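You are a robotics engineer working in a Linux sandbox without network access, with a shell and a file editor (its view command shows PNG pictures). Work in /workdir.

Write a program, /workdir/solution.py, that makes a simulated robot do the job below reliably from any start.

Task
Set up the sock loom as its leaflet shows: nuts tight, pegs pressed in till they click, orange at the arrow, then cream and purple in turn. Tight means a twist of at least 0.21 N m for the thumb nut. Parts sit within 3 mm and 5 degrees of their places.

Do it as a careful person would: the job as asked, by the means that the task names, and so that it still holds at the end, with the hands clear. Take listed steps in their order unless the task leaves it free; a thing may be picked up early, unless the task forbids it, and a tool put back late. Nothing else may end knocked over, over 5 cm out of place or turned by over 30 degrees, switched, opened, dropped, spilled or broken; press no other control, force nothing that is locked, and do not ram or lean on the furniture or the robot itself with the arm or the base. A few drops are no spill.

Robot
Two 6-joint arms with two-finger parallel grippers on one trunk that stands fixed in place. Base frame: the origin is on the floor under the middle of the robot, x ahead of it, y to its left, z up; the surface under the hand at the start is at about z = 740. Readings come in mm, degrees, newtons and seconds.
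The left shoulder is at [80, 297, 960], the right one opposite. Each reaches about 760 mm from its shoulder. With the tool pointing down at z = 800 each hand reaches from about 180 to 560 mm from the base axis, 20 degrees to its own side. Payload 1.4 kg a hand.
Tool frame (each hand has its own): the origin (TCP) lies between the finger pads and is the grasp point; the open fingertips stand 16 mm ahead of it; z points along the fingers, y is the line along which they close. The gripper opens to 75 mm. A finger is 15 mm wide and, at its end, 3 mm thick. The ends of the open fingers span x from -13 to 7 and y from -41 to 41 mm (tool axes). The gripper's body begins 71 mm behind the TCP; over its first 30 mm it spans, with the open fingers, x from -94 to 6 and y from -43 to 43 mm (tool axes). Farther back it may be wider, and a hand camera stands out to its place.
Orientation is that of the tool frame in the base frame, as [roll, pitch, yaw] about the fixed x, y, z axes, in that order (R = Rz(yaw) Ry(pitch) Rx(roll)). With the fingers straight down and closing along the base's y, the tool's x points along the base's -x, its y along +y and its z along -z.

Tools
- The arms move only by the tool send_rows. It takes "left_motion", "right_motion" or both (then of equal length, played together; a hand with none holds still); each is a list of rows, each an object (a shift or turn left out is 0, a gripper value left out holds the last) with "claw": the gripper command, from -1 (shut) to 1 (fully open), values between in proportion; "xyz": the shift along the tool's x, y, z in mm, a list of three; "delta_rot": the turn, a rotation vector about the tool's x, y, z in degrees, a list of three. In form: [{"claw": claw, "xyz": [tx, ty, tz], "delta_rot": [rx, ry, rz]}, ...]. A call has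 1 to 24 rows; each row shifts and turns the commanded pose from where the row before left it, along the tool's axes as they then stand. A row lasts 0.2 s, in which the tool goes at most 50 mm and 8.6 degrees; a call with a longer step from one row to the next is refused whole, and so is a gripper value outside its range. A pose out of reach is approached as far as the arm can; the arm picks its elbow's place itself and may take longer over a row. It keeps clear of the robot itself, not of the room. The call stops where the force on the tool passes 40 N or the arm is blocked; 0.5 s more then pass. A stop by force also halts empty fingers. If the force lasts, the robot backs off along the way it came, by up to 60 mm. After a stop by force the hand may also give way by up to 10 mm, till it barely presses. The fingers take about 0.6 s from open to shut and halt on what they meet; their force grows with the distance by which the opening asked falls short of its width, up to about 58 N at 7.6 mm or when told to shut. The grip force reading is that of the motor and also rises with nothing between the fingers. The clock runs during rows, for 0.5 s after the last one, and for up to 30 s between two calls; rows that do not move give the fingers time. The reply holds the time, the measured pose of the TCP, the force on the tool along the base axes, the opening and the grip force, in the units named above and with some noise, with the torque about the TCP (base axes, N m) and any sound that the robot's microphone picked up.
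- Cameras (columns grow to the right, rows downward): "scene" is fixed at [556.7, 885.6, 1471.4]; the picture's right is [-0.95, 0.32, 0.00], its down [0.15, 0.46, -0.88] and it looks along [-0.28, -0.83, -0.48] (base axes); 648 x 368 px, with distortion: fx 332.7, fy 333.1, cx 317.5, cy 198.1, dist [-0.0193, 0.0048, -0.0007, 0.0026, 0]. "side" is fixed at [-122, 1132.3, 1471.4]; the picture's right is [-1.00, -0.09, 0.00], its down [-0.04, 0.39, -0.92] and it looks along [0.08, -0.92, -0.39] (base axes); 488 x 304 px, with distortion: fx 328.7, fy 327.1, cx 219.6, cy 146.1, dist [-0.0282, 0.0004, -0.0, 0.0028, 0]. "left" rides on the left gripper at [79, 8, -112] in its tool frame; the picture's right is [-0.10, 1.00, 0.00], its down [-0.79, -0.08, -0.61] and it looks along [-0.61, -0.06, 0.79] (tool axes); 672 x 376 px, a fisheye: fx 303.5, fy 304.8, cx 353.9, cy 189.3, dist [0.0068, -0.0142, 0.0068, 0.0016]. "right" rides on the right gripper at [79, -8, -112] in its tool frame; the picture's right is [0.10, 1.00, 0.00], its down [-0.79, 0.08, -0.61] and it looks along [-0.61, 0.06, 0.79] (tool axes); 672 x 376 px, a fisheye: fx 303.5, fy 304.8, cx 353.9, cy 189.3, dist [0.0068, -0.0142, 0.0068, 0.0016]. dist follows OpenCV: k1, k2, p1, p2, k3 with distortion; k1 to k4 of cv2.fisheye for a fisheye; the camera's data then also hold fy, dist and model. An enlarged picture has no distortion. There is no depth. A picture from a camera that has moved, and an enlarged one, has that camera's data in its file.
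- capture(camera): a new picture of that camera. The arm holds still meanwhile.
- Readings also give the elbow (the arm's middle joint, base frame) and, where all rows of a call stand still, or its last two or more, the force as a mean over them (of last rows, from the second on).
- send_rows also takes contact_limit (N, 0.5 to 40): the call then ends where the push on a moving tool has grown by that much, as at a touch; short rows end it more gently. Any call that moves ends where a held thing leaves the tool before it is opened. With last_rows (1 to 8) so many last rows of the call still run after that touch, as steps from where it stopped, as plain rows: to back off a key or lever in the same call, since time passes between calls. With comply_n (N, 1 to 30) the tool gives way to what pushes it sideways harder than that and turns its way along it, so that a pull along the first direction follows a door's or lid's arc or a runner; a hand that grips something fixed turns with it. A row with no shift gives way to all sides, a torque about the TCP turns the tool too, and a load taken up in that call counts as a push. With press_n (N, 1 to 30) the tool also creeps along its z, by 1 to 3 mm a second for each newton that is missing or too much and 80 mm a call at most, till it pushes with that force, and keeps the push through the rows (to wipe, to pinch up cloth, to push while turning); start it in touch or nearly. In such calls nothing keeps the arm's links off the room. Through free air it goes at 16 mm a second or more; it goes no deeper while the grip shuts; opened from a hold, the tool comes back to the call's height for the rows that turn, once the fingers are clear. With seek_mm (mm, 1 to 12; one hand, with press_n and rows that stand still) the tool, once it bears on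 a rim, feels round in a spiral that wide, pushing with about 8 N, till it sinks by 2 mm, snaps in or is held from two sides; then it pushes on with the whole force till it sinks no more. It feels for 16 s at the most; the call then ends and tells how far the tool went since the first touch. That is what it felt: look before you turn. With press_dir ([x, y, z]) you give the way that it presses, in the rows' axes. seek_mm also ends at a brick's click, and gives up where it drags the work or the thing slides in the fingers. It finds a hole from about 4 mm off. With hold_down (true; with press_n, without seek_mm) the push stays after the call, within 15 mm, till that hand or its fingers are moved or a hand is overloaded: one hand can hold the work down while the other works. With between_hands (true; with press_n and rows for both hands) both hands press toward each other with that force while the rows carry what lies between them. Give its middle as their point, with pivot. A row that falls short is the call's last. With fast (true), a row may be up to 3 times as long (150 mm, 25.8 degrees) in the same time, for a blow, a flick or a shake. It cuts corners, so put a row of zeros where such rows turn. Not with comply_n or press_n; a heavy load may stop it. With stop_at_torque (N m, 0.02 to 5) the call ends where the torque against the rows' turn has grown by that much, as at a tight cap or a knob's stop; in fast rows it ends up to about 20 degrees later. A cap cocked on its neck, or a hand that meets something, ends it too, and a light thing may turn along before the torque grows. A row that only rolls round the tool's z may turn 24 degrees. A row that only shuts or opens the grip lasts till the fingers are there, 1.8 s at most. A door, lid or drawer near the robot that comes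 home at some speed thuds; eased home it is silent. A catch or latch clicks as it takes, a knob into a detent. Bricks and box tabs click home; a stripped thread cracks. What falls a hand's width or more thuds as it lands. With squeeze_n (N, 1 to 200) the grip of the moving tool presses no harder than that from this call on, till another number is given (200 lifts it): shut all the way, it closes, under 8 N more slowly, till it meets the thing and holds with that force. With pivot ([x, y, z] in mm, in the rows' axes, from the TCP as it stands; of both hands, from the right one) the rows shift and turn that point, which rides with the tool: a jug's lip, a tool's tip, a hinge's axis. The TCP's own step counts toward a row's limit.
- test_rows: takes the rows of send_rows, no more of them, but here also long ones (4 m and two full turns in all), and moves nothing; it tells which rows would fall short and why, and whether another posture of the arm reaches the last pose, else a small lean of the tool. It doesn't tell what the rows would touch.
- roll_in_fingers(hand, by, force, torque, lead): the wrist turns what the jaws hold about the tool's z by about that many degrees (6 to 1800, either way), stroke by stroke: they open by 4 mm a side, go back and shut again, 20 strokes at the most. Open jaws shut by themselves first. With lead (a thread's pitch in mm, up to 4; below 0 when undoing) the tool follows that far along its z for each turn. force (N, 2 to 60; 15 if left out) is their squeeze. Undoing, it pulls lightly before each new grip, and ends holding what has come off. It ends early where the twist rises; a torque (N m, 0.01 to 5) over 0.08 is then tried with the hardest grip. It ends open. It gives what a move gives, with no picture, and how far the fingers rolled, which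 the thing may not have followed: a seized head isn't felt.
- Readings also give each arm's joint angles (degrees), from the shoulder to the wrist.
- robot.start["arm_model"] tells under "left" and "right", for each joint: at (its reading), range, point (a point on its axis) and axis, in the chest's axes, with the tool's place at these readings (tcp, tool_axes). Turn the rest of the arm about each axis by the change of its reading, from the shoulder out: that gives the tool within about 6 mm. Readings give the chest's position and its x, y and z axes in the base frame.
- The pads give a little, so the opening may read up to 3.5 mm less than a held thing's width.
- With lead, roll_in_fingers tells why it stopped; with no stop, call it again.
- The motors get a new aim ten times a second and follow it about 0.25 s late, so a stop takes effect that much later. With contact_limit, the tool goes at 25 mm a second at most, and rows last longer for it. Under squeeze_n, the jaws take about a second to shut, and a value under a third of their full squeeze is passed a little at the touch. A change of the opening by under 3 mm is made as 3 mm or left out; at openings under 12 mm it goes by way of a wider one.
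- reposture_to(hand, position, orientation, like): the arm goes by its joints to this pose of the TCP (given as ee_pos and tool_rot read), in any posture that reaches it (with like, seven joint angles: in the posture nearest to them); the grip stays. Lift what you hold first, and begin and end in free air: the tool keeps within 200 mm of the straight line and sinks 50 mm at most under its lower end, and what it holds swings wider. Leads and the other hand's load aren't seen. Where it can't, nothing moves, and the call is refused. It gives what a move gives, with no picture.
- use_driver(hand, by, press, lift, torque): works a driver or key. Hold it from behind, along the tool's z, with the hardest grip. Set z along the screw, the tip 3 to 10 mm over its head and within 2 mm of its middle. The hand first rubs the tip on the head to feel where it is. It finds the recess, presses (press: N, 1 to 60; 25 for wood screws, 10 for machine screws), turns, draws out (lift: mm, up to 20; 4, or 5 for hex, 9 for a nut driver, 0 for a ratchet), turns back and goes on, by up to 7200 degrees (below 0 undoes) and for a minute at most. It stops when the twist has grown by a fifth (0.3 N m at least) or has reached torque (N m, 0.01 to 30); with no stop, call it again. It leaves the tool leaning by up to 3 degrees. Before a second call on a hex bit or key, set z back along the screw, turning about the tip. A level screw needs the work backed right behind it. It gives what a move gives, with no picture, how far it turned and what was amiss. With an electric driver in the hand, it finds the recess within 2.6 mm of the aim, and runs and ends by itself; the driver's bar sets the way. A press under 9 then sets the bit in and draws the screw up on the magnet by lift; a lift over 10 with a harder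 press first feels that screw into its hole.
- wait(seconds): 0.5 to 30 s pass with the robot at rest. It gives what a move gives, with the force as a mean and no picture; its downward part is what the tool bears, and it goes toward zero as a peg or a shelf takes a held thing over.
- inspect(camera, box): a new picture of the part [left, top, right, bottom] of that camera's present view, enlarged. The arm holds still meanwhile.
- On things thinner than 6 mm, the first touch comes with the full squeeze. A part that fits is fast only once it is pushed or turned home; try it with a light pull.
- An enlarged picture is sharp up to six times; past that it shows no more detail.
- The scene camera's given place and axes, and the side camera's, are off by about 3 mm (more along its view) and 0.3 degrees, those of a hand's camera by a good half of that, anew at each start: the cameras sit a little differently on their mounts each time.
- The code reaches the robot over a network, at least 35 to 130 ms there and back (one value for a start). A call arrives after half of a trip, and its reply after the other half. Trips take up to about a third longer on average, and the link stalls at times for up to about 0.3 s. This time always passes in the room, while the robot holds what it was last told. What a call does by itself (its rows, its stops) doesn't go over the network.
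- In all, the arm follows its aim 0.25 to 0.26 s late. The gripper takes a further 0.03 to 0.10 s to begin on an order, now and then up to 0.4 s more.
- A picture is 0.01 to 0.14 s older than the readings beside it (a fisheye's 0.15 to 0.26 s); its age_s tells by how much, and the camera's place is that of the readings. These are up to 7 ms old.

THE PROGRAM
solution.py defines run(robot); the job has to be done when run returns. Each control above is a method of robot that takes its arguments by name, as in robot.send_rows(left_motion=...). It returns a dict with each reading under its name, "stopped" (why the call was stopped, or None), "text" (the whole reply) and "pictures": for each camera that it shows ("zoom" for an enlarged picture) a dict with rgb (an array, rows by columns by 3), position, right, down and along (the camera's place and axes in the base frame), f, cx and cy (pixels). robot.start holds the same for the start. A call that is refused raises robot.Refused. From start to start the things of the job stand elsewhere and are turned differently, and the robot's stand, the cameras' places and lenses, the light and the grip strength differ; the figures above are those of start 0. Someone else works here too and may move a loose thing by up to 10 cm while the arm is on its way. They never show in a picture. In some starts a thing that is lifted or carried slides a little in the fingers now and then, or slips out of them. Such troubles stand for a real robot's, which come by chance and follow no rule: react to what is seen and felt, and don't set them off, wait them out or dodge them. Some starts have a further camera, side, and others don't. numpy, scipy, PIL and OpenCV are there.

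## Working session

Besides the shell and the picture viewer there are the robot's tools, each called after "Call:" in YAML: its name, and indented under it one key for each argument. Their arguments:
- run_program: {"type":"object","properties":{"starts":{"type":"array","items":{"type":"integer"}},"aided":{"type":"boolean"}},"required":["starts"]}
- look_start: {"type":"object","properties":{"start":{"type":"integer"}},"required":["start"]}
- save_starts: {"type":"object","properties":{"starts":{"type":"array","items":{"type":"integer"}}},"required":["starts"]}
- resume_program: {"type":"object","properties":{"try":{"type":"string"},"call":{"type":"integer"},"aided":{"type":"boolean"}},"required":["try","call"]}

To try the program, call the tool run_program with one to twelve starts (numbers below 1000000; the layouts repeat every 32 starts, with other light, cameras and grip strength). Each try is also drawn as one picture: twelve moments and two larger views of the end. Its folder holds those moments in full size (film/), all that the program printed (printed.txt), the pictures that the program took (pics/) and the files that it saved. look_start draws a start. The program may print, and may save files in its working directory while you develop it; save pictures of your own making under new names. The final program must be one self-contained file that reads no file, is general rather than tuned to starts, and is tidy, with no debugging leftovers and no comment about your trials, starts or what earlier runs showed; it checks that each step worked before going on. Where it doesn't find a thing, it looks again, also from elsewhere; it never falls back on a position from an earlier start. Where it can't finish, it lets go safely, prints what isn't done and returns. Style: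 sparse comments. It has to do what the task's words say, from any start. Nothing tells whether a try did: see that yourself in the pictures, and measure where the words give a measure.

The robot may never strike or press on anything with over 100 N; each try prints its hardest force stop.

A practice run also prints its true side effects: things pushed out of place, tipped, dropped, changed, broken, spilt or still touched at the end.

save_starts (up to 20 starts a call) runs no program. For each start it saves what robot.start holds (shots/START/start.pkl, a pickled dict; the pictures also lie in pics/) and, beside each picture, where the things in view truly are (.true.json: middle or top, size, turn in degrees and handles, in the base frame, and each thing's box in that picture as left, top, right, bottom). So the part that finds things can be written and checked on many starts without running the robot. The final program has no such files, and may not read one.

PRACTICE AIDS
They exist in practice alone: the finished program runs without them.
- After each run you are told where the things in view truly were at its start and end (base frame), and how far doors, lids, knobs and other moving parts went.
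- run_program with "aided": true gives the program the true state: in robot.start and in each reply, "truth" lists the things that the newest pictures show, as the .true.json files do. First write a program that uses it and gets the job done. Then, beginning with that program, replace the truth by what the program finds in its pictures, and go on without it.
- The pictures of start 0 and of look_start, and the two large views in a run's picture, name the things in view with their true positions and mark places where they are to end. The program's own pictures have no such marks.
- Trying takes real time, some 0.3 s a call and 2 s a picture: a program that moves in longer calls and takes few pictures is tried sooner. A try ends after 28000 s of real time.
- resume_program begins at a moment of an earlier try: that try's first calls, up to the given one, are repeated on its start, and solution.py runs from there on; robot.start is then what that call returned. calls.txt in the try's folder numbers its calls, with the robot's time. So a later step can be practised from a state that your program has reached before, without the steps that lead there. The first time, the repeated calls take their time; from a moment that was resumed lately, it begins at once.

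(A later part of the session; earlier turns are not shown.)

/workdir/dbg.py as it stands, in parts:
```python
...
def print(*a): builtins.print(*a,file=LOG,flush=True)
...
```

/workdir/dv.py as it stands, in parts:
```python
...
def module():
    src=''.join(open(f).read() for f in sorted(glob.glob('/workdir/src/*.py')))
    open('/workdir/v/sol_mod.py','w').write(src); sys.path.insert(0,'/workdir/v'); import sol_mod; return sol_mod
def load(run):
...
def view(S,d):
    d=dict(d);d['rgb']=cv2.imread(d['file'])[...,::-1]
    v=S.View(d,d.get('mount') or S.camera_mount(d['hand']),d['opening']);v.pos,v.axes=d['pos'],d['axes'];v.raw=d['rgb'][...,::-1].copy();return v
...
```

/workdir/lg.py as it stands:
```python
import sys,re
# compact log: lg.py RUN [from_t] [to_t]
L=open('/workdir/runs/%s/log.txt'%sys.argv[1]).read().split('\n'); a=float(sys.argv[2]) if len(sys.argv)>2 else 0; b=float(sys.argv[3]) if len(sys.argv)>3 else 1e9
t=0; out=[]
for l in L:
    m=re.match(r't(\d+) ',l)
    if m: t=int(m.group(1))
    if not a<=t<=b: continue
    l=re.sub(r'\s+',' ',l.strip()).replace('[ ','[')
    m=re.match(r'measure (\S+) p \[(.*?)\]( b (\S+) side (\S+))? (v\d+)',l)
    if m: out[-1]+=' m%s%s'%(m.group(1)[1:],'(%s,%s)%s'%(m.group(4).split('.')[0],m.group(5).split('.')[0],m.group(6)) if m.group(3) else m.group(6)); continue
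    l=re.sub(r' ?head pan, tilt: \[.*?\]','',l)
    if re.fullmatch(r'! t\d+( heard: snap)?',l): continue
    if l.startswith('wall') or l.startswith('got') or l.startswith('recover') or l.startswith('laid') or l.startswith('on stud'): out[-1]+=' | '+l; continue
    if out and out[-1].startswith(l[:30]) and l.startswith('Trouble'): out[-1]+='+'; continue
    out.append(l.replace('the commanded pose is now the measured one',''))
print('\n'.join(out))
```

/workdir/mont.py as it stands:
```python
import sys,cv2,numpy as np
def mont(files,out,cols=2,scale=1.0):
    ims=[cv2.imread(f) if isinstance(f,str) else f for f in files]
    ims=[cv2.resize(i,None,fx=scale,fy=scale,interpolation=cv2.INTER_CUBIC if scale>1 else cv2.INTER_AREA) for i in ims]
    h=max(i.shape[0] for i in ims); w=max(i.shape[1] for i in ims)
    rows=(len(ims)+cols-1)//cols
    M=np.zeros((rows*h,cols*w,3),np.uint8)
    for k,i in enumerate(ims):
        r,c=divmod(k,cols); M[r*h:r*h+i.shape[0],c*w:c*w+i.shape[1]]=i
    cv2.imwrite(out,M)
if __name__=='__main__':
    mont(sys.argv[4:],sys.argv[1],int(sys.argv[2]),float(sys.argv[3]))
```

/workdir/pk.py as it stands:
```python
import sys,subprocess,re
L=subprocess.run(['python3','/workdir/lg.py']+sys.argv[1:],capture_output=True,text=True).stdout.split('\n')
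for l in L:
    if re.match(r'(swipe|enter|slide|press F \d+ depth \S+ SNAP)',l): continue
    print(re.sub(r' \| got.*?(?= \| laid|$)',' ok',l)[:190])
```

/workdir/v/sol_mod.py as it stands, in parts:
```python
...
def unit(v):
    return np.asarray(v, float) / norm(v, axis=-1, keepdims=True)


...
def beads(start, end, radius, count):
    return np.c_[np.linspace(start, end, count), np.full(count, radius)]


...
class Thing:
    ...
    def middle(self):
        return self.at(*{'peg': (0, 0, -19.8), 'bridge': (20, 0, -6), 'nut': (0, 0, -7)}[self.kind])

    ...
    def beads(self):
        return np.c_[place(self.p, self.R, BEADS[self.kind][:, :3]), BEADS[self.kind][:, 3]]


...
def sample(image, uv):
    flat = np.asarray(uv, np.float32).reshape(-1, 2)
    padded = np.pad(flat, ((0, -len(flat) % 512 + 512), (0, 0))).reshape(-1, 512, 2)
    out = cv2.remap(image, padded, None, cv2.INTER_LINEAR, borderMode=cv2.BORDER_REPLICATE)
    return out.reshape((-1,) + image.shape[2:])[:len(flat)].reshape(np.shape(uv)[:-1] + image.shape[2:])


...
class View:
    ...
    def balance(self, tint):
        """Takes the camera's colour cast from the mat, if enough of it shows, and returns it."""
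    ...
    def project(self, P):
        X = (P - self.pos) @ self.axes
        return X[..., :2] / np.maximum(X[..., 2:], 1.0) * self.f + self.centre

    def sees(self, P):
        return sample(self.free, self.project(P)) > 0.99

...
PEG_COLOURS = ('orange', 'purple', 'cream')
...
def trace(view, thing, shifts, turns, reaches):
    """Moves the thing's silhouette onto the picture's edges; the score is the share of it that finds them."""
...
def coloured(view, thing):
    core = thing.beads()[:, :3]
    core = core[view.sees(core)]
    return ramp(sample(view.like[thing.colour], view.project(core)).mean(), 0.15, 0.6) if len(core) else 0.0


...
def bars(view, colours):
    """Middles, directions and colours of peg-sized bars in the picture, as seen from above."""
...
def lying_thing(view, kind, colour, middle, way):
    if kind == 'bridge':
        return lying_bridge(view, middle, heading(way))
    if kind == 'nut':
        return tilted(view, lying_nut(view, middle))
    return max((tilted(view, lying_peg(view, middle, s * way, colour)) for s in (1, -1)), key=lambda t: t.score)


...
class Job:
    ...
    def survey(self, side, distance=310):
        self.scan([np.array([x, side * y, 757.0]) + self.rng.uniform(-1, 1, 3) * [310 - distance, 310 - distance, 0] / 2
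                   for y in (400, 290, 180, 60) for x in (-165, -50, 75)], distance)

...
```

View /workdir/v/a.png

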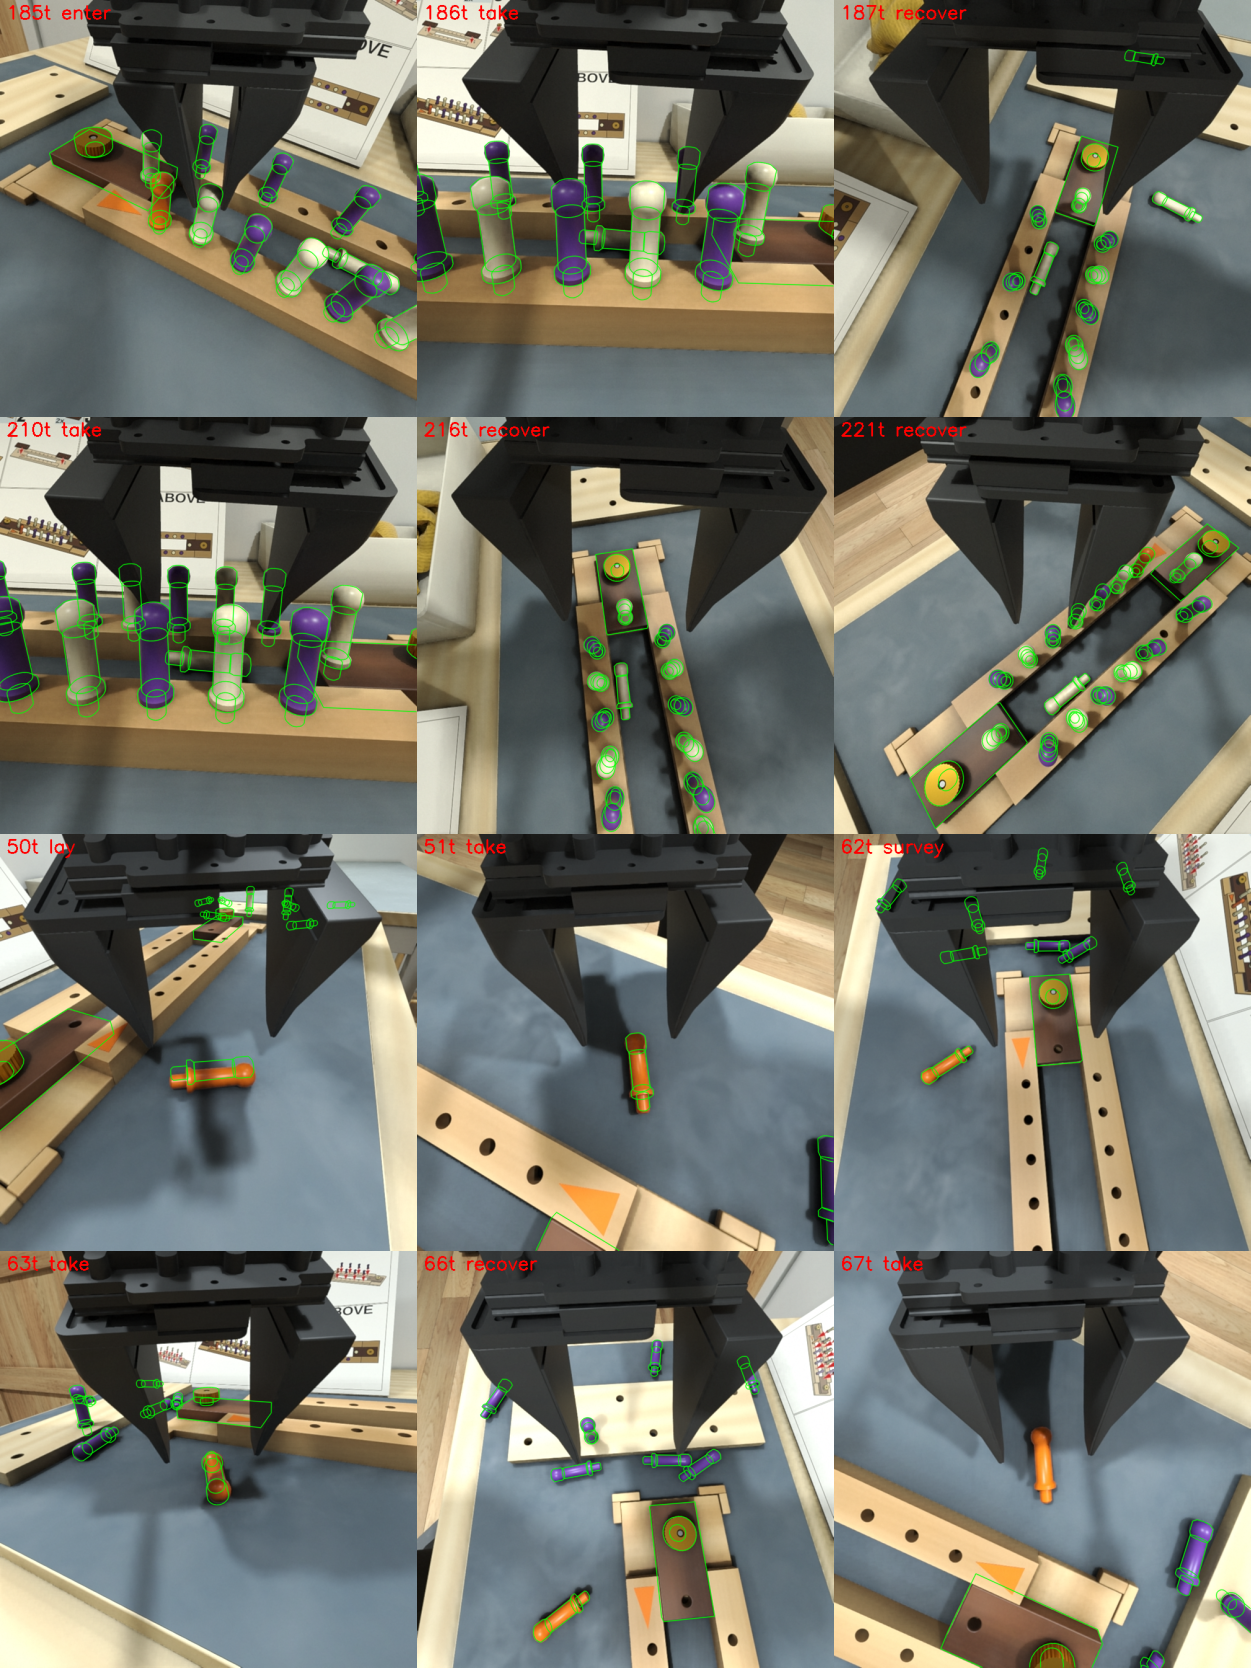

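```bash
cd /workdir && python3 - <<'E'
import dv,numpy as np
S=dv.module()
from sol_mod import *
np.set_printoptions(precision=2,suppress=True,linewidth=170)
V=dv.load('032_start40')
ref=[t for t in V[66]['things'] if t[1]=='orange'][0]
for i in (51,62,63,66,67):
    d=V[i]; v=dv.view(S,d); tint=v.balance(d['tint'])
    t=Thing(*ref[:4]); f=trace(v,t,np.diag((4,4,.4)),np.diag((1.5,1.5,10)),(5,3,2,1.2,.8))
    uv=v.project(f.beads()[:,:3])
    print(i,'tint',tint,'trace %.2f seen %.2f'%(f.score,f.seen),'coloured %.2f'%coloured(v,f),f.middle(),sample(v.like['orange'],uv)); print('   ',sample(v.rgb,uv).astype(int).tolist())
V=dv.load('032_start39')
for d in V:
    L=[t for t in d['things'] if t[0]=='peg' and abs(t[2][0])<25 and abs(t[2][1])<100 and t[2][2]<770]
    if L: print('slot first seen',d['n'],d['t'],d['tag'],L[0][2]); break
E
python3 pk.py 032_start39 1600 3000 | cut -c1-170 | head -50
```

```text
51 tint [-0.03  0.02] trace 0.56 seen 1.00 coloured 1.00 [-107.59  116.46  757.36] [1.   0.78 1.   0.81 0.76 1.   1.   0.78]
    [[119, 51, 15], [223, 128, 59], [176, 90, 37], [223, 127, 59], [227, 131, 62], [217, 114, 37], [207, 104, 24], [228, 131, 62]]
62 tint [-0.03  0.02] trace 0.84 seen 1.00 coloured 0.94 [-107.69  116.57  757.59] [0.83 0.53 0.99 0.76 0.23 0.02 0.59 0.64]
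    [[236, 135, 52], [239, 145, 74], [225, 123, 37], [230, 133, 55], [248, 158, 100], [251, 170, 118], [241, 145, 70], [248, 148, 70]]
63 tint [-0.04  0.03] trace 0.80 seen 1.00 coloured 1.00 [-104.78  116.72  757.23] [1.   1.   1.   0.78 1.   1.   1.   1.  ]
    [[151, 72, 29], [206, 106, 28], [112, 47, 11], [118, 63, 38], [124, 62, 33], [196, 101, 33], [207, 107, 29], [199, 107, 45]]
66 tint [-0.03  0.02] trace 0.63 seen 1.00 coloured 0.76 [-107.42  115.79  757.67] [0.91 0.49 0.71 0.34 0.04 0.29 0.79 0.34]
    [[247, 138, 51], [203, 124, 72], [250, 146, 65], [253, 160, 90], [252, 175, 114], [254, 162, 86], [254, 146, 52], [254, 161, 85]]
67 tint [-0.03  0.03] trace 0.78 seen 1.00 coloured 0.35 [-106.88  116.7   757.21] [0.99 0.14 1.   0.3  0.   0.   0.   0.03]
    [[198, 108, 49], [253, 167, 51], [246, 132, 35], [253, 162, 50], [252, 175, 74], [252, 187, 101], [253, 203, 134], [254, 173, 63]]
slot first seen 99 1467.1 swipe [ 13.54 -70.64 757.61]
t1633 PICK right cream STAND [-145. -275. 779.] h-180 e90 s0.65 yaw -120 lean 10 side 0 open 23 w 13 cost 0.0 d0.0 head v113
Trouble: the cream peg is not where it was | recover t1641 [-146. -272.5 843.9] w 47.9 v114
t1656 PICK right cream STAND [25. -320. 779.] h-180 e90 s0.57 yaw -30 lean 15 side 0 open 23 w 13 cost 0.3 d0.0 head v117 ok
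t1704 PICK right cream [-8.4 -243.1 758.1] h-18 e-1 s0.87 yaw -18 lean 26 side 0 open 20 w 13 cost 7.8 d0.0 head v121 ok
t1774 PICK right cream [-76.9 -228.4 758. ] h92 e-2 s0.89 yaw 92 lean 17 side 0 open 20 w 13 cost 16.6 d0.0 head v127 ok
! t1813 stopped in row 10 (right hand): the held thing left the tool; 
Trouble: stopped in row 10 (right hand): the held thing left the tool;  | recover t1814 [-67.5 -249.6 807.9] w 0.0 v129
t1832 PICK right cream [-70.1 -222.1 758. ] h-90 e-1 s0.89 yaw 90 lean -11 side -10 open 20 w 13 cost 15.7 d0.0 head v133 ok
press F 20 depth 10.5 none ()
rock F 31 depth 10.8 none ()
draws_out False w 12.4 t1927 v145
t1931 PICK right cream STAND [-32.9 60.2 790. ] h-180 e90 s0.50 yaw -75 lean 10 side 0 open 23 w 13 cost 0.0 d0.0 head v145 ok
press F 20 depth 8.1 none ()
rock F 31 depth 8.4 none ()
draws_out True w 12.8 t1980 v150 m.00(8,3)v151 m.76(6,3)v152
t2005 PICK right cream [62.5 -230.6 757.8] h37 e-1 s0.73 yaw 37 lean 41 side -10 open 20 w 13 cost 19.0 d0.0 head v153
Trouble: the fingers do not get down | recover t2023 [40.7 -243. 770.7] w 19.7 v154
t2046 PICK right cream [52.4 -384.8 758. ] h111 e-2 s0.81 yaw -69 lean 14 side 10 open 27 w 13 cost 19.2 d0.0 head v159 ok
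press F 20 depth 9.6 none ()
rock F 23 depth 10.2 none ()
draws_out True w 12.8 t2140 v169 m.98(36,5)v170 m.74(35,6)v171
t2164 CARRY right cream [-144.9 -354.4 758.1] h-14 e-2 s0.83 yaw -104 lean 10 side 2 open 67 w 51 cost 0.6 d0.0 v172 ok
! t2207 right hand out of reach, approached as far as the arm can: row 1 (row 1: the arm can't take that pose from this posture; short by 0.0 mm and 3.0 degrees)
Trouble: the pose is out of reach | recover t2208 [-102.3 -166.6 769.8] w 67.2 v174
t2222 CARRY right cream [61.7 -231.2 757.8] h38 e-1 s0.85 yaw 38 lean 21 side 0 open 19 w 10 cost 0.5 d0.0 v177 ok | laid yaw -40 lean 20 side 1 [-106.1 -22.8 806.5]
t2263 PICK right cream [-103. -28.5 757.7] h-40 e-1 s0.78 yaw 140 lean -11 side -0 open 27 w 13 cost 6.7 d0.0 head v180 ok
t2334 CARRY right cream [14.1 -50. 758. ] h87 e-1 s0.63 yaw -3 lean 35 side 1 open 59 w 51 cost 9.4 d0.0 v186
Trouble: the fingers do not get down | recover t2354 [6.9 -49.5 778.6] w 58.6 v187
t2377 PICK right cream [-99.9 -156.2 757.7] h169 e-1 s0.87 yaw -11 lean -11 side -0 open 27 w 13 cost 6.7 d0.0 head v192 ok
t2444 CARRY right cream [-22.5 -352.3 757.9] h-175 e-1 s0.86 yaw -85 lean 10 side -1 open 67 w 51 cost 0.6 d0.0 v198 ok | laid yaw -20 lean 21 side 1 [-150.8 -106.7 808.1
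t2488 PICK right cream [-127.3 -115.4 758.1] h-108 e-1 s0.76 yaw 72 lean -11 side -0 open 27 w 13 cost 7.1 d0.0 head v201 ok
press F 20 depth 2.4 none ()
draws_out True w 13.2 t2560 v207 m.97(14,5)v208 m.84(14,6)v209
t2582 CARRY right cream [14.1 -50.7 758.1] h87 e-2 s0.68 yaw -3 lean 35 side 2 open 59 w 51 cost 17.6 d0.0 v210
Trouble: the fingers do not get down | recover t2600 [6.5 -50.3 777.8] w 59.0 v211
t2620 CARRY right cream [14.2 -50.3 758.1] h87 e-2 s0.72 yaw -3 lean 35 side 2 open 59 w 51 cost 24.2 d0.0 v215
Trouble: the fingers do not get down | recover t2644 [6. -48.3 777.2] w 59.0 v216
t2660 CARRY right cream [13.6 -50.4 759.4] h85 e7 s0.75 yaw 67 lean 35 side -20 open 19 w 10 cost 18.5 d1.5 v219
Trouble: the fingers do not get down | recover t2697 [23.5 -64.4 794.4] w 19.9 v221
t2717 CARRY right cream [13.6 -50.8 758.1] h87 e-2 s0.61 yaw -3 lean 30 side 2 open 59 w 51 cost 29.9 d0.0 v225 ok | laid yaw 20 lean 20 side 0 [-155. 106.5 808.5]
t2763 PICK right cream [-164.1 101.7 758.1] h112 e-1 s0.81 yaw -68 lean -11 side -0 open 27 w 13 cost 7.8 d0.0 head v228 ok
t2841 review v236
The loom is set up.
END t2846 open {'brown': 0, 'brass': 0, 'orange': 0, 'purple': 0, 'cream': 0} tight 2 fails 9 cpu 240 MB 260
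```

```bash
cd /workdir
python3 - <<'E'
import dv,numpy as np
S=dv.module()
from sol_mod import *
np.set_printoptions(precision=2,suppress=True,linewidth=170)
V=dv.load('032_start39')
ref=Thing(*[t for t in V[216]['things'] if t[0]=='peg' and abs(t[2][0])<25 and abs(t[2][1])<100][0][:4])
for d in V[:100]:
    if d['holes']<0: continue
    v=dv.view(S,d); B=ref.beads()[:,:3]
    if v.sees(B).all() and unit(v.pos-ref.p)[2]>0.6:
        v.balance(d['tint']); f=lying_thing(v,'peg','cream',ref.middle(),ref.R[:,2])
        b=[(m.round(),c) for m,w,c in bars(v,PEG_COLOURS) if norm(m-ref.middle())<25]
        print(d['n'],d['tag'],'cam',v.pos.round(),'score %.2f seen %.2f'%(f.score,f.seen),f.middle(),b)
E
```

```text
0  cam [-175.  195. 1046.] score 0.00 seen 1.00 [ 10.91 -47.32 757.95] []
4  cam [-158. -193. 1047.] score 0.00 seen 1.00 [ 11.73 -46.95 758.1 ] []
5  cam [-129. -211.  944.] score 0.00 seen 1.00 [ 10.03 -52.73 758.02] []
12 survey cam [  78. -181. 1062.] score 0.00 seen 1.00 [ 13.92 -47.64 758.15] []
14 survey cam [  79.  -66. 1068.] score 0.00 seen 1.00 [ 13.89 -48.12 758.09] []
19 survey cam [-165.   59. 1069.] score 0.00 seen 1.00 [ 11.81 -50.51 758.08] []
20 survey cam [ -38.  102. 1066.] score 0.00 seen 1.00 [ 15.36 -49.18 758.04] []
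27 fit_on_stud cam [  -5. -276.  922.] score 0.04 seen 1.00 [ 13.4  -54.24 757.78] []
60 fit_peg cam [-132.  -15.  931.] score 0.00 seen 1.00 [  9.18 -48.81 758.02] []
62 enter cam [-131.  -14.  906.] score 0.00 seen 1.00 [  7.9  -48.47 758.01] []
68 fit_peg cam [-111.  -81.  950.] score 0.00 seen 1.00 [ 11.12 -51.28 757.99] []
70 enter cam [-109.  -81.  924.] score 0.00 seen 0.89 [  9.74 -46.98 758.02] []
92 fit_peg cam [-127. -101.  945.] score 0.58 seen 0.83 [ 14.64 -50.7  757.59] [(array([ 13., -50., 758.]), 'cream')]
99 swipe cam [-117.  -72.  865.] score 0.73 seen 1.00 [ 14.53 -50.84 757.82] [(array([ 16., -51., 758.]), 'cream'), (array([ 15., -43., 758.]), 'cream'), (array([  8., -51., 758.]), 'cream')]
```

```bash
cd /workdir && python3 lg.py 032_start39 1130 1440 | cut -c1-200; python3 - <<'E'
import dv,numpy as np
V=dv.load('032_start39')
for n in (70,):
    print([ (t[1],t[2].round().tolist()) for t in V[n]['things'] if t[1]=='cream'])
E
python3 dv.py 032_start39 4 0.5 70t 72t 75t 77t 80t 83t 86t 92t
```

```text
t1183 PICK left purple [2.4 395.1 759. ] h-175 e8 s0.71 yaw 5 lean 8 side 0 open 27 w 13 cost 14.7 d0.0 head v77 | got w 13.2 p [0.1 0.4 11.4] b 100.0 side -0.0
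swipe to 45.0 from 100 | wall [-110. 270.7 805. ] yaw -90 lean 60 side 0 gain -55 n 13 m.98(42,7)v79 m.94(42,7)v81 m.80(43,6)v82
enter [33.1 30.2] yaw -41 q2 66 [0. 0.] seen [1.8 0.8 -1.2] miss m.94(43,7)v84 m.80(40,6)v85
enter [33. 30.] yaw -41 q2 67 [-0.6 -0.4] seen [3.5 -0.3 -2.9] IN
press F 16 depth 9.8 SNAP ()
t1266 CARRY left purple [51.7 358.9 757.5] h-29 e-0 s0.66 yaw -29 lean 15 side 0 open 27 w 13 cost 0.4 d0.0 head v86 | got w 13.2 p [0.4 0.6 11.5] b -75.0 side -0.0 | laid yaw -40 lean 15 side -0 [-14
t1306 PICK right purple [-126. 81.2 757.3] h-36 e0 s0.76 yaw 144 lean -10 side 0 open 27 w 13 cost 6.7 d0.0 head v89 | got w 13.2 p [-1.4 -0.9 11.5] b 80.0 side -0.0
swipe to 10.0 from 80 | wall [-36.9 122.2 814.1] yaw 90 lean 35 side 0 gain -67 n 15 m.97(8,8)v91 m.96(8,8)v93 m.89(7,8)v94
enter [-32.9 -89.9] yaw 11 q2 97 [0. 0.] seen [1.7 -0.1 -4.1] IN
press F 16 depth 10.8 SNAP ()
t1386 CARRY left purple [126.6 288.8 757.9] h-88 e-1 s0.83 yaw 2 lean 40 side -1 open 67 w 51 cost 1.9 d0.0 v95 | got w 51.0 p [2.8 20.3 11.3] b -43.7 side nan | laid yaw -20 lean 19 side 0 [-151.9 56
t1432 PICK right purple [-145.9 53.6 757.8] h-109 e-1 s0.66 yaw 71 lean -11 side -0 open 27 w 13 cost 6.7 d0.0 head v98 | got w 13.2 p [-1.7 -0.3 12.2] b 80.0 side -0.0
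swipe to 15.0 from 80 | wall [-39.2 -61.9 815. ] yaw 0 lean 35 side 0 gain -65 n 15 m.99(15,-5)v100 m.94(13,-5)v102 m.78(14,-5)v103
enter [32.8 -90. ] yaw 9 q2 81 [0. 0.] seen [1.6 -0. -2.8] IN
press F 16 depth 10.7 SNAP ()
[('cream', [60.0, -403.0, 757.0]), ('cream', [-164.0, -350.0, 757.0]), ('cream', [25.0, -320.0, 799.0]), ('cream', [-3.0, -350.0, 758.0]), ('cream', [45.0, -244.0, 757.0]), ('cream', [-145.0, -275.0, 799.0]), ('cream', [-75.0, -248.0, 758.0]), ('cream', [-26.0, -238.0, 757.0])]
```

View /workdir/v/a.png

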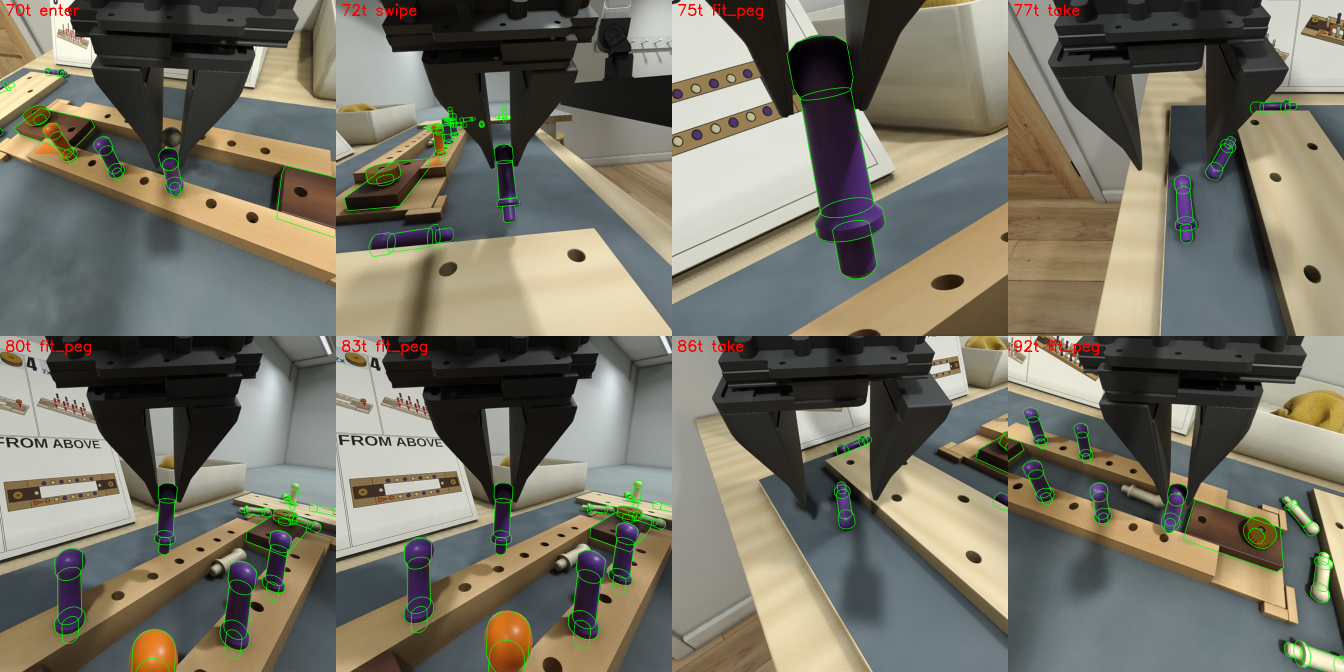

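```bash
cd /workdir && python3 lg.py 032_start39 920 1183 | cut -c1-220; python3 - <<'E'
import dv,numpy as np
S=dv.module()
from sol_mod import *
V=dv.load('032_start39')
P=np.array([-145,-275,790.])
for d in V[:116]:
    if d['holes']<0: continue
    v=dv.view(S,d)
    if v.sees(P): print(d['n'],d['hand'],'%.0f'%d['t'],d['tag'],'%.0f'%norm(v.pos-P),end=' | ')
E
```

```text
t927 PICK right purple [-186.1 250.8 757.5] h59 e-0 s0.85 yaw 59 lean 30 side 0 open 27 w 13 cost 6.9 d0.0 head v54
Trouble: the purple peg is not where it was | recover t939 [-206.2 231.8 802.1] w 45.4 v55
t952 PICK right purple [8.9 235.3 757.7] h45 e-1 s0.69 yaw 45 lean 36 side 0 open 20 w 13 cost 8.2 d0.0 head v57 | got w 13.4 p [4.1 -0.5 11.4] b -55.0 side 0.0
swipe to 15.0 from -55 | wall [-36. -38.4 817.1] yaw 0 lean -5 side 0 gain 70 n 16 m.99(17,6)v59 m.97(17,6)v61 m.89(16,6)v62
enter [-32.9 30.1] yaw 27 q2 95 [0. 0.] seen [1.6 -0.1 -3.5] IN
press F 12 depth 10.0 SNAP ()
t1023 PICK right purple [-188.9 255.8 754.5] h59 e0 s0.70 yaw 59 lean 15 side -10 open 27 w 13 cost 11.2 d0.0 head v63 | got w 13.7 p [-0.3 0.1 13.3] b -75.0 side -0.0
swipe to 10.0 from -75 | wall [-141.6 -270.3 809.7] yaw -90 lean -25 side 0 gain 72 n 16 m.91(-8,-5)v65
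swipe to 10.0 from -9 | wall [-141.6 -248.2 812.9] yaw -90 lean 10 side 0 gain 19 n 5 m.98(6,-7)v67 m.96(6,-8)v69 m.84(5,-8)v70
enter [-33. -30.] yaw 19 q2 86 [0. 0.] seen [1.5 0.2 -4.3] IN
press F 16 depth 10.7 SNAP ()
t1107 PICK left purple [-119.6 407.6 755.8] h106 e7 s0.84 yaw -74 lean -3 side 0 open 27 w 13 cost 11.3 d0.0 head v71 | got w 13.4 p [-3.3 -0.5 10.8] b 70.0 side 0.0
swipe to 35.0 from 70 | wall [-109.1 263.8 806.8] yaw -90 lean 40 side 0 gain -35 n 9 m.97(50,-6)v73 m.93(50,-6)v75 m.81(49,-6)v76
enter [33. 89.9] yaw -36 q2 94 [0. 0.] seen [4.1 -0.5 -2.3] IN
press F 16 depth 9.5 SNAP ()
t1183 PICK left purple [2.4 395.1 759. ] h-175 e8 s0.71 yaw 5 lean 8 side 0 open 27 w 13 cost 14.7 d0.0 head v77 | got w 13.2 p [0.1 0.4 11.4] b 100.0 side -0.0
swipe to 45.0 from 100 | wall [-110. 270.7 805. ] yaw -90 lean 60 side 0 gain -55 n 13 m.98(42,7)v79 m.94(42,7)v81 m.80(43,6)v82
enter [33.1 30.2] yaw -41 q2 66 [0. 0.] seen [1.8 0.8 -1.2] miss m.94(43,7)v84 m.80(40,6)v85
enter [33. 30.] yaw -41 q2 67 [-0.6 -0.4] seen [3.5 -0.3 -2.9] IN
press F 16 depth 9.8 SNAP ()
4 right 21  270 | 6 right 26  183 | 9 right 40 survey 358 | 10 right 44 survey 274 | 11 right 48 survey 292 | 25 right 164 take 161 | 40 left 847 swipe 642 | 66 right 1069 swipe 195 | 72 left 1137 swipe 647 | 78 left 1208 swipe 643 | 113 right 1641 take 179 | 114 right 1649 recover 245 | 115 right 1652 recover 260 | 
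```

```bash
cd /workdir && python3 dv.py 032_start39 3 0.7 25t 64t 65t 66t 67t 114t; grep -n " 10[4-9][0-9]\.[0-9] s" runs/032_start39/calls.txt | head -0; grep "^ *!" runs/032_start39/log.txt | grep "t10[0-9][0-9]\|t11[0-9][0-9]" | cut -c1-150
```

```text
      ! t1017 heard: snap
      ! t1101 heard: snap
      ! t1176 heard: snap
```

View /workdir/v/a.png

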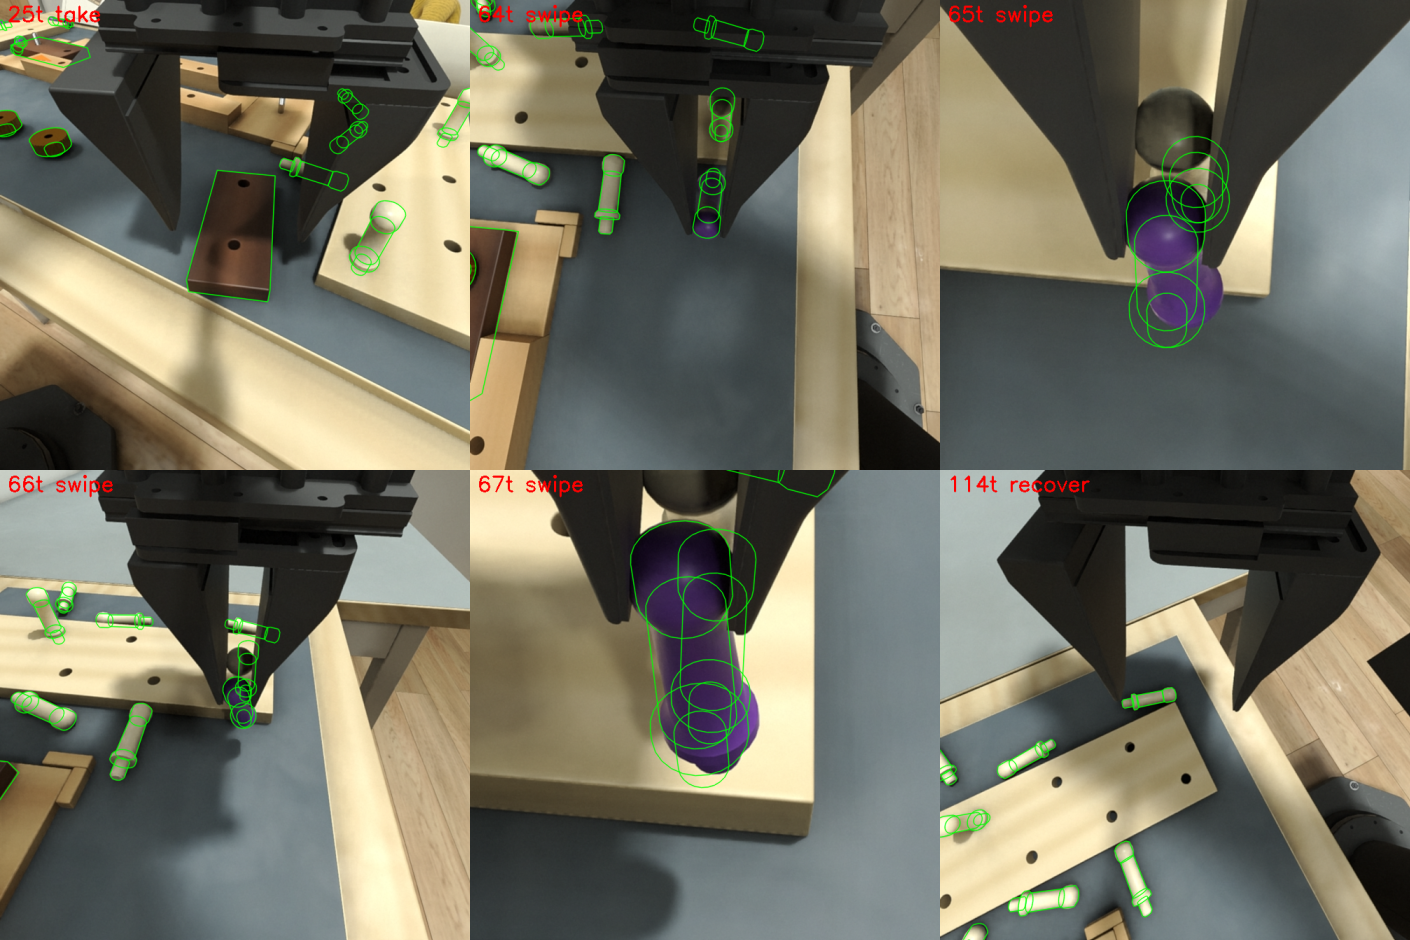

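```bash
cd /workdir
cat > t16.py <<'E'
# thing as landmark in grazing hover views
import dv,numpy as np,glob,re
S=dv.module()
from sol_mod import *
np.set_printoptions(precision=1,suppress=True,linewidth=170)
for run in sorted(glob.glob('runs/032_*')):
    V=dv.load(run[5:]); L=[l for l in open(run+'/log.txt') if not l.strip().startswith('!')]; seen=set()
    for k,l in enumerate(L):
        m=re.match(r't\d+ (PICK|CARRY) (\w+) (\w+) \[(.*?)\].*lean (-?\d+) side (-?\d+) open (\d+).* v(\d+)',l)
        if not m: continue
        n=int(m[8]); mid=np.array(m[4].split(),float)
        while n+1<len(V) and V[n+1]['tag']=='take' and V[n+1]['t']-V[n]['t']<12: n+=1
        d=V[n]; T=[Thing(*t[:4]) for t in d['things'] if t[1]==m[3]]
        if not T or d['tag']!='take': continue
        t=min(T,key=lambda t:norm(t.middle()-mid)); v=dv.view(S,d); s=unit(v.pos-t.middle())
        if s[2]>0.6 or norm(t.middle()-mid)>20: continue
        key=tuple((mid/10).round())
        if sum(key==x[0] for x in seen)>2: continue
        seen.add((key,n)); v.balance(d['tint'])
        f=trace(v,t,3.5*(np.eye(3)-np.outer(s,s)),np.diag([1,1,2.]),(6,4,2,1.2,.8))
        print(run[-2:],'v%d'%n,m[3][:4],'L',m[5],'s',m[6],'o',m[7],'h%d e%d'%(d['holes'],d['edges']),'%.2f %.2f'%(f.score,coloured(v,f)),f.middle()-t.middle(),'|',L[k+1].strip()[:44],'|',L[k+2].strip()[:40] if 'left the' in L[k+2] else '')
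E
python3 t16.py
```

```text
33 v59 purp L 31 s 0 o 27 h4 e8 0.57 1.00 [ 0.1 -0.1 -0. ] | got w 13.3 p [-0.3  0.8 12.6] b -80.0 side - | 
33 v86 purp L 48 s 0 o 20 h3 e0 0.56 1.00 [-1.6 -0.9 -1.9] | got w 13.3 p [ 5.2 -0.1 11.1] b -40.0 side - | 
33 v148 crea L 31 s 0 o 27 h3 e36 0.65 1.00 [ 0.  0. -0.] | got w 13.3 p [ 1.1  0.5 12.1] b -60.0 side - | 
34 v84 purp L 30 s 0 o 20 h0 e45 0.73 1.00 [ 0.  0. -0.] | got w 13.4 p [ 0.4  0.1 12.4] b -60.0 side 0 | 
34 v136 crea L 30 s 0 o 27 h0 e38 0.59 1.00 [-0.4 -1.3  0.3] | got w 13.4 p [ 2.8 -0.8 12.9] b -60.0 side 0 | 
34 v144 crea L 30 s 0 o 27 h4 e11 0.69 1.00 [0.1 1.  0.6] | got w 13.2 p [-0.1 -1.8 12.1] b -60.0 side 0 | 
35 v32 brow L 51 s 17 o 60 h0 e0 0.80 1.00 [ 1.7 -0.3  1.2] | got w 42.4 p [-5.9 -0.1 14.6] | 
35 v41 bras L 35 s 0 o 45 h3 e0 0.95 1.00 [ 0. -0.  0.] | got w 26.8 p [-1.   0.2  6.4] | 
35 v48 oran L 30 s -17 o 38 h4 e7 0.42 1.00 [-1.9 -3.1  1.4] | got w 10.2 p [-20.7  -0.2  20. ] b 100.0 sid | 
35 v55 oran L 31 s 0 o 27 h0 e21 0.74 1.00 [-0.1  1.1  0.9] | got w 13.3 p [ 1.2 -0.1 12.2] b -60.0 side - | 
35 v84 purp L 31 s 0 o 27 h0 e17 0.77 1.00 [0.1 0.7 0.5] | got w 13.3 p [ 0.8 -0.7 12.3] b -60.0 side 0 | 
35 v108 purp L 49 s -0 o 19 h0 e0 0.67 1.00 [ 0.2  0.5 -0.2] | got w 10.2 p [-12.7  -0.5  27.3] b 140.0 sid | 
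35 v117 purp L 45 s -2 o 67 h0 e0 0.63 1.00 [ 0.1  1.3 -0.3] | got w 51.1 p [ 2.  20.1 11.1] b 9.5 side nan | 
35 v144 crea L 40 s 0 o 20 h3 e8 0.67 1.00 [ 0.1 -0.3  0.4] | got w 13.2 p [ 1.6 -0.5 12.3] b -50.0 side - | 
35 v162 crea L 45 s 2 o 67 h0 e12 0.52 1.00 [0.1 0.1 0.7] | got w 51.1 p [  4.1 -18.5  11.7] b -33.3 sid | 
35 v180 crea L 41 s 24 o 26 h0 e26 0.68 1.00 [-0.5 -0.4  0.1] | got w 10.2 p [-5.6  1.1 35.5] b 150.0 side - | 
36 v55 bras L 33 s -0 o 45 h3 e22 0.33 1.00 [ 0.3  2.5 -3.4] | Trouble: the fingers do not get down | 
36 v75 bras L 34 s -4 o 45 h0 e0 0.56 1.00 [-2.3  0.6 -2.3] | got w 26.8 p [-2.6 -0.1  7. ] | 
36 v130 purp L 47 s -0 o 20 h0 e7 0.73 1.00 [ 0.7 -0.1  0.9] | got w 13.2 p [ 3.7  0.2 11.9] b 140.0 side - | 
36 v139 purp L 45 s -2 o 67 h0 e15 0.55 0.69 [0.4 0.2 0.4] | got w 51.2 p [ 2.1 19.3 12.3] b -51.9 side - | 
36 v148 purp L 49 s -0 o 19 h0 e0 0.67 1.00 [ 0.9 -0.1  2. ] | got w 10.4 p [-10.3   0.3  26.8] b 140.0 sid | 
36 v168 crea L 31 s 0 o 27 h5 e13 0.70 1.00 [ 0. -0. -0.] | got w 13.2 p [ 0.5 -0.5 12.4] b -60.0 side 0 | 
36 v210 crea L 48 s -0 o 26 h0 e10 0.69 1.00 [0.6 0.1 0.9] | got w 10.2 p [-12.   -0.3  28. ] b 140.0 sid | 
37 v34 brow L 53 s 7 o 60 h0 e0 0.92 1.00 [-0.  0. -0.] | got w 42.7 p [0.6 0.2 5. ] replanned yaw -84 | 
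37 v37 brow L 30 s -0 o 60 h0 e36 0.98 1.00 [ 0.  0. -0.] | got w 42.7 p [-7.4  0.3 10.9] | 
37 v77 purp L 29 s 0 o 20 h4 e30 0.73 1.00 [ 0. -0. -0.] | got w 13.2 p [ 1.  -0.8 12.2] b -60.0 side - | 
37 v114 purp L 31 s -18 o 38 h4 e42 0.67 1.00 [-0. -0.  0.] | Trouble: the fingers did not shut on the pur | 
37 v118 purp L 44 s -18 o 38 h3 e18 0.45 1.00 [0.2 0.3 1.1] | Trouble: the fingers did not shut on the pur | 
37 v122 purp L 38 s -0 o 26 h0 e23 0.78 1.00 [0.1 0.2 0.2] | got w 10.1 p [-13.9   0.2  25.2] b 130.0 sid | 
37 v135 purp L 42 s -18 o 38 h0 e7 0.73 1.00 [1.1 0.1 1. ] | Trouble: stopped in row 1 (left hand): the f | 
37 v139 purp L 43 s -18 o 38 h3 e19 0.76 1.00 [0.7 0.2 0.7] | Trouble: stopped in row 2 (left hand): the h | 
37 v143 purp L 32 s -18 o 38 h4 e49 0.69 1.00 [ 0. -0. -0.] | got w 9.8 p [18.1  0.7 10.4] b -60.0 side 0. | 
37 v208 crea L 31 s 0 o 27 h3 e28 0.67 1.00 [ 0. -0. -0.] | got w 13.2 p [ 1.7  0.4 12.5] b -60.0 side 0 | 
37 v263 crea L 45 s 1 o 59 h0 e12 0.60 1.00 [0.8 0.2 1.2] | Trouble: the fingers do not get down | 
37 v276 crea L 45 s 1 o 59 h0 e12 0.55 1.00 [0.6 0.2 1. ] | Trouble: the fingers do not get down | 
37 v280 crea L 45 s 1 o 59 h0 e13 0.60 1.00 [0.4 0.1 1. ] | Trouble: the fingers do not get down | 
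37 v351 crea L 45 s 2 o 59 h0 e13 0.60 1.00 [0.1 0.4 0.4] | Trouble: the cream peg is not where it was | 
37 v408 crea L 40 s 18 o 38 h3 e13 0.24 0.08 [ 2.  -3.6  3.3] | Trouble: the cream peg is not where it was | 
38 v83 purp L 32 s 0 o 27 h3 e11 0.76 1.00 [ 0.  0. -0.] | got w 13.3 p [ 0.8  0.3 12.4] b -60.0 side - | 
38 v97 purp L 50 s 0 o 20 h0 e0 0.77 1.00 [-0.2 -0.6  1.3] | got w 13.3 p [ 2.  -0.  11.9] b -40.0 side 0 | 
39 v21 brow L 25 s 1 o 60 h0 e0 0.98 1.00 [0. 0. 0.] | got w 42.6 p [-7.   0.8 10.7] | 
39 v54 purp L 30 s 0 o 27 h0 e0 0.64 1.00 [0. 0. 0.] | Trouble: the purple peg is not where it was | 
39 v57 purp L 36 s 0 o 20 h3 e22 0.72 1.00 [0.1 0.6 0.6] | got w 13.4 p [ 4.1 -0.5 11.4] b -55.0 side 0 | 
39 v95 purp L 40 s -1 o 67 h0 e28 0.50 1.00 [0.2 0.3 0.4] | got w 51.0 p [ 2.8 20.3 11.3] b -43.7 side n | 
39 v153 crea L 41 s -10 o 20 h3 e18 0.66 1.00 [0.  0.9 0.7] | Trouble: the fingers do not get down | 
39 v186 crea L 35 s 1 o 59 h0 e29 0.54 1.00 [-0.2 -0.3  0.4] | Trouble: the fingers do not get down | 
39 v210 crea L 35 s 2 o 59 h0 e32 0.54 1.00 [-0.2  0.2  0.3] | Trouble: the fingers do not get down | 
39 v215 crea L 35 s 2 o 59 h0 e33 0.56 1.00 [-0.3  0.1  0.4] | Trouble: the fingers do not get down | 
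40 v29 brow L 30 s -0 o 60 h0 e0 0.65 1.00 [-1.7  0.8 -3. ] | got w 42.6 p [-7.5 -0.5 11.5] | 
40 v38 bras L 33 s -3 o 45 h0 e0 0.93 1.00 [-0. -0.  0.] | got w 27.4 p [-1.5  0.3  6.6] | 
40 v63 oran L 31 s 0 o 27 h0 e0 0.78 1.00 [ 1.3 -0.5  0.6] | Trouble: the orange peg is not where it was | 
40 v80 oran L 29 s 0 o 27 h0 e0 0.74 1.00 [ 0.  0. -0.] | got w 13.4 p [ 1.4 -0.2 12.4] b -60.0 side 0 | 
40 v95 purp L 51 s 0 o 20 h0 e0 0.71 1.00 [0.6 0.2 1.4] | got w 13.1 p [ 2.3  0.  12.1] b -40.0 side - | 
41 v32 brow L 49 s -7 o 51 h0 e0 0.83 1.00 [-0. -0.  0.] | Trouble: the fingers did not shut on the bri | 
41 v37 brow L 48 s -7 o 72 h0 e15 0.89 1.00 [-0. -0. -0.] | Trouble: the fingers did not shut on the bri | 
42 v28 brow L 41 s 9 o 51 h0 e12 0.95 1.00 [-0.  0. -0.] | got w 43.0 p [ 37.1   0.3 -18.7] | 
42 v66 purp L 31 s 0 o 27 h0 e3 0.70 1.00 [ 0.  0. -0.] | got w 13.3 p [ 1.7 -0.1 11.9] b -60.0 side 0 | 
42 v72 purp L 42 s 0 o 20 h0 e9 0.78 1.00 [0.6 0.4 0.9] | got w 13.3 p [ 2.3  0.2 12.4] b -50.0 side - | 
42 v78 purp L 30 s -10 o 27 h3 e10 0.71 1.00 [ 1.7 -2.4  3.5] | got w 13.2 p [ 0.9  0.  14.9] b -60.0 side 0 | 
42 v86 purp L 43 s 18 o 38 h3 e13 0.70 1.00 [ 0.8 -0.   0.8] | Trouble: stopped in row 2 (left hand): the h | 
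42 v90 purp L 40 s -1 o 67 h0 e32 0.62 1.00 [0.3 0.3 0.5] | got w 51.1 p [ 3.7 19.8 12.2] b -108.6 side  | 
42 v108 purp L 33 s 18 o 38 h0 e46 0.69 1.00 [ 0.1 -0.  -0. ] | Trouble: stopped in row 2 (left hand): the h | 
42 v112 purp L 53 s 18 o 38 h0 e6 0.66 1.00 [ 0.4 -0.1  1. ] | Trouble: the fingers did not shut on the pur | 
42 v116 purp L 43 s 18 o 38 h3 e10 0.67 1.00 [0.3 0.2 0.3] | Trouble: stopped in row 2 (left hand): the h | 
42 v120 purp L 32 s 18 o 38 h0 e49 0.65 1.00 [ 0.1 -0.  -0. ] | got w 9.6 p [16.9 -0.2 10.7] b -60.0 side -0 | 
42 v129 crea L 30 s 0 o 27 h3 e8 0.64 1.00 [ 0. -0. -0.] | got w 13.3 p [ 1.   0.2 11.8] b -60.0 side 0 | 
42 v135 crea L 31 s 0 o 27 h0 e12 0.73 1.00 [ 0.8 -0.2  0.9] | got w 13.3 p [ 1.3 -1.4 11.9] b -60.0 side - | 
45 v55 purp L 36 s 0 o 27 h0 e0 0.76 1.00 [-2.   0.  -2.4] | got w 13.3 p [ 1.5 -0.2 12.4] b -55.0 side - | 
45 v90 purp L 55 s -2 o 67 h0 e0 0.29 0.00 [-1.  -1.6  2.7] | Trouble: the fingers did not shut on the pur | 
45 v93 purp L 38 s -0 o 26 h0 e32 0.81 1.00 [0.3 0.2 0.3] | got w 10.1 p [-14.5   0.4  25.7] b 130.0 sid | 
45 v114 purp L 41 s 0 o 26 h0 e20 0.61 1.00 [ 0.3 -0.4  0.8] | got w 10.1 p [15.   0.1  2.2] b -50.0 side - | 
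45 v142 crea L 32 s 0 o 27 h4 e31 0.71 1.00 [0.6 0.7 0.6] | got w 13.3 p [ 1.2 -0.1 12.5] b -60.0 side 0 | 
45 v150 crea L 31 s 0 o 27 h0 e26 0.68 1.00 [ 0. -0. -0.] | got w 13.5 p [ 1.   0.1 12.4] b -60.0 side 0 | 
45 v164 crea L 46 s 10 o 27 h0 e12 0.63 1.00 [ 0.6 -0.5  1.4] | Trouble: the fingers do not get down | 
45 v169 crea L 31 s 0 o 26 h3 e28 0.74 1.00 [ 0.  0. -0.] | got w 10.1 p [14.6 -0.   3.8] b -60.0 side 0 | 
45 v190 crea L 38 s -0 o 20 h0 e25 0.72 1.00 [0.5 0.  0.3] | got w 13.3 p [ 1.5 -0.2 12.9] b 130.0 side - | 
47 v73 purp L 30 s 0 o 20 h4 e25 0.40 1.00 [ 1.8 -3.   2.8] | Trouble: the fingers did not shut on the pur | 
47 v109 purp L 32 s 0 o 27 h0 e24 0.73 1.00 [-0.  0. -0.] | got w 13.3 p [ 2.   1.2 12.4] b -60.0 side 0 | 
47 v115 purp L 35 s 0 o 59 h0 e24 0.79 1.00 [-1.  -0.7  0.6] | got w 51.3 p [  1.  -20.3  15.7] b 101.2 sid | 
47 v159 crea L 41 s 0 o 20 h0 e19 0.61 1.00 [0.7 0.2 1.7] | got w 13.1 p [ 3.8  0.7 11.6] b -50.0 side - | 
47 v197 crea L 50 s 18 o 19 h0 e3 0.59 1.00 [-0.5 -0.8  0.6] | Trouble: the fingers do not get down | 
```

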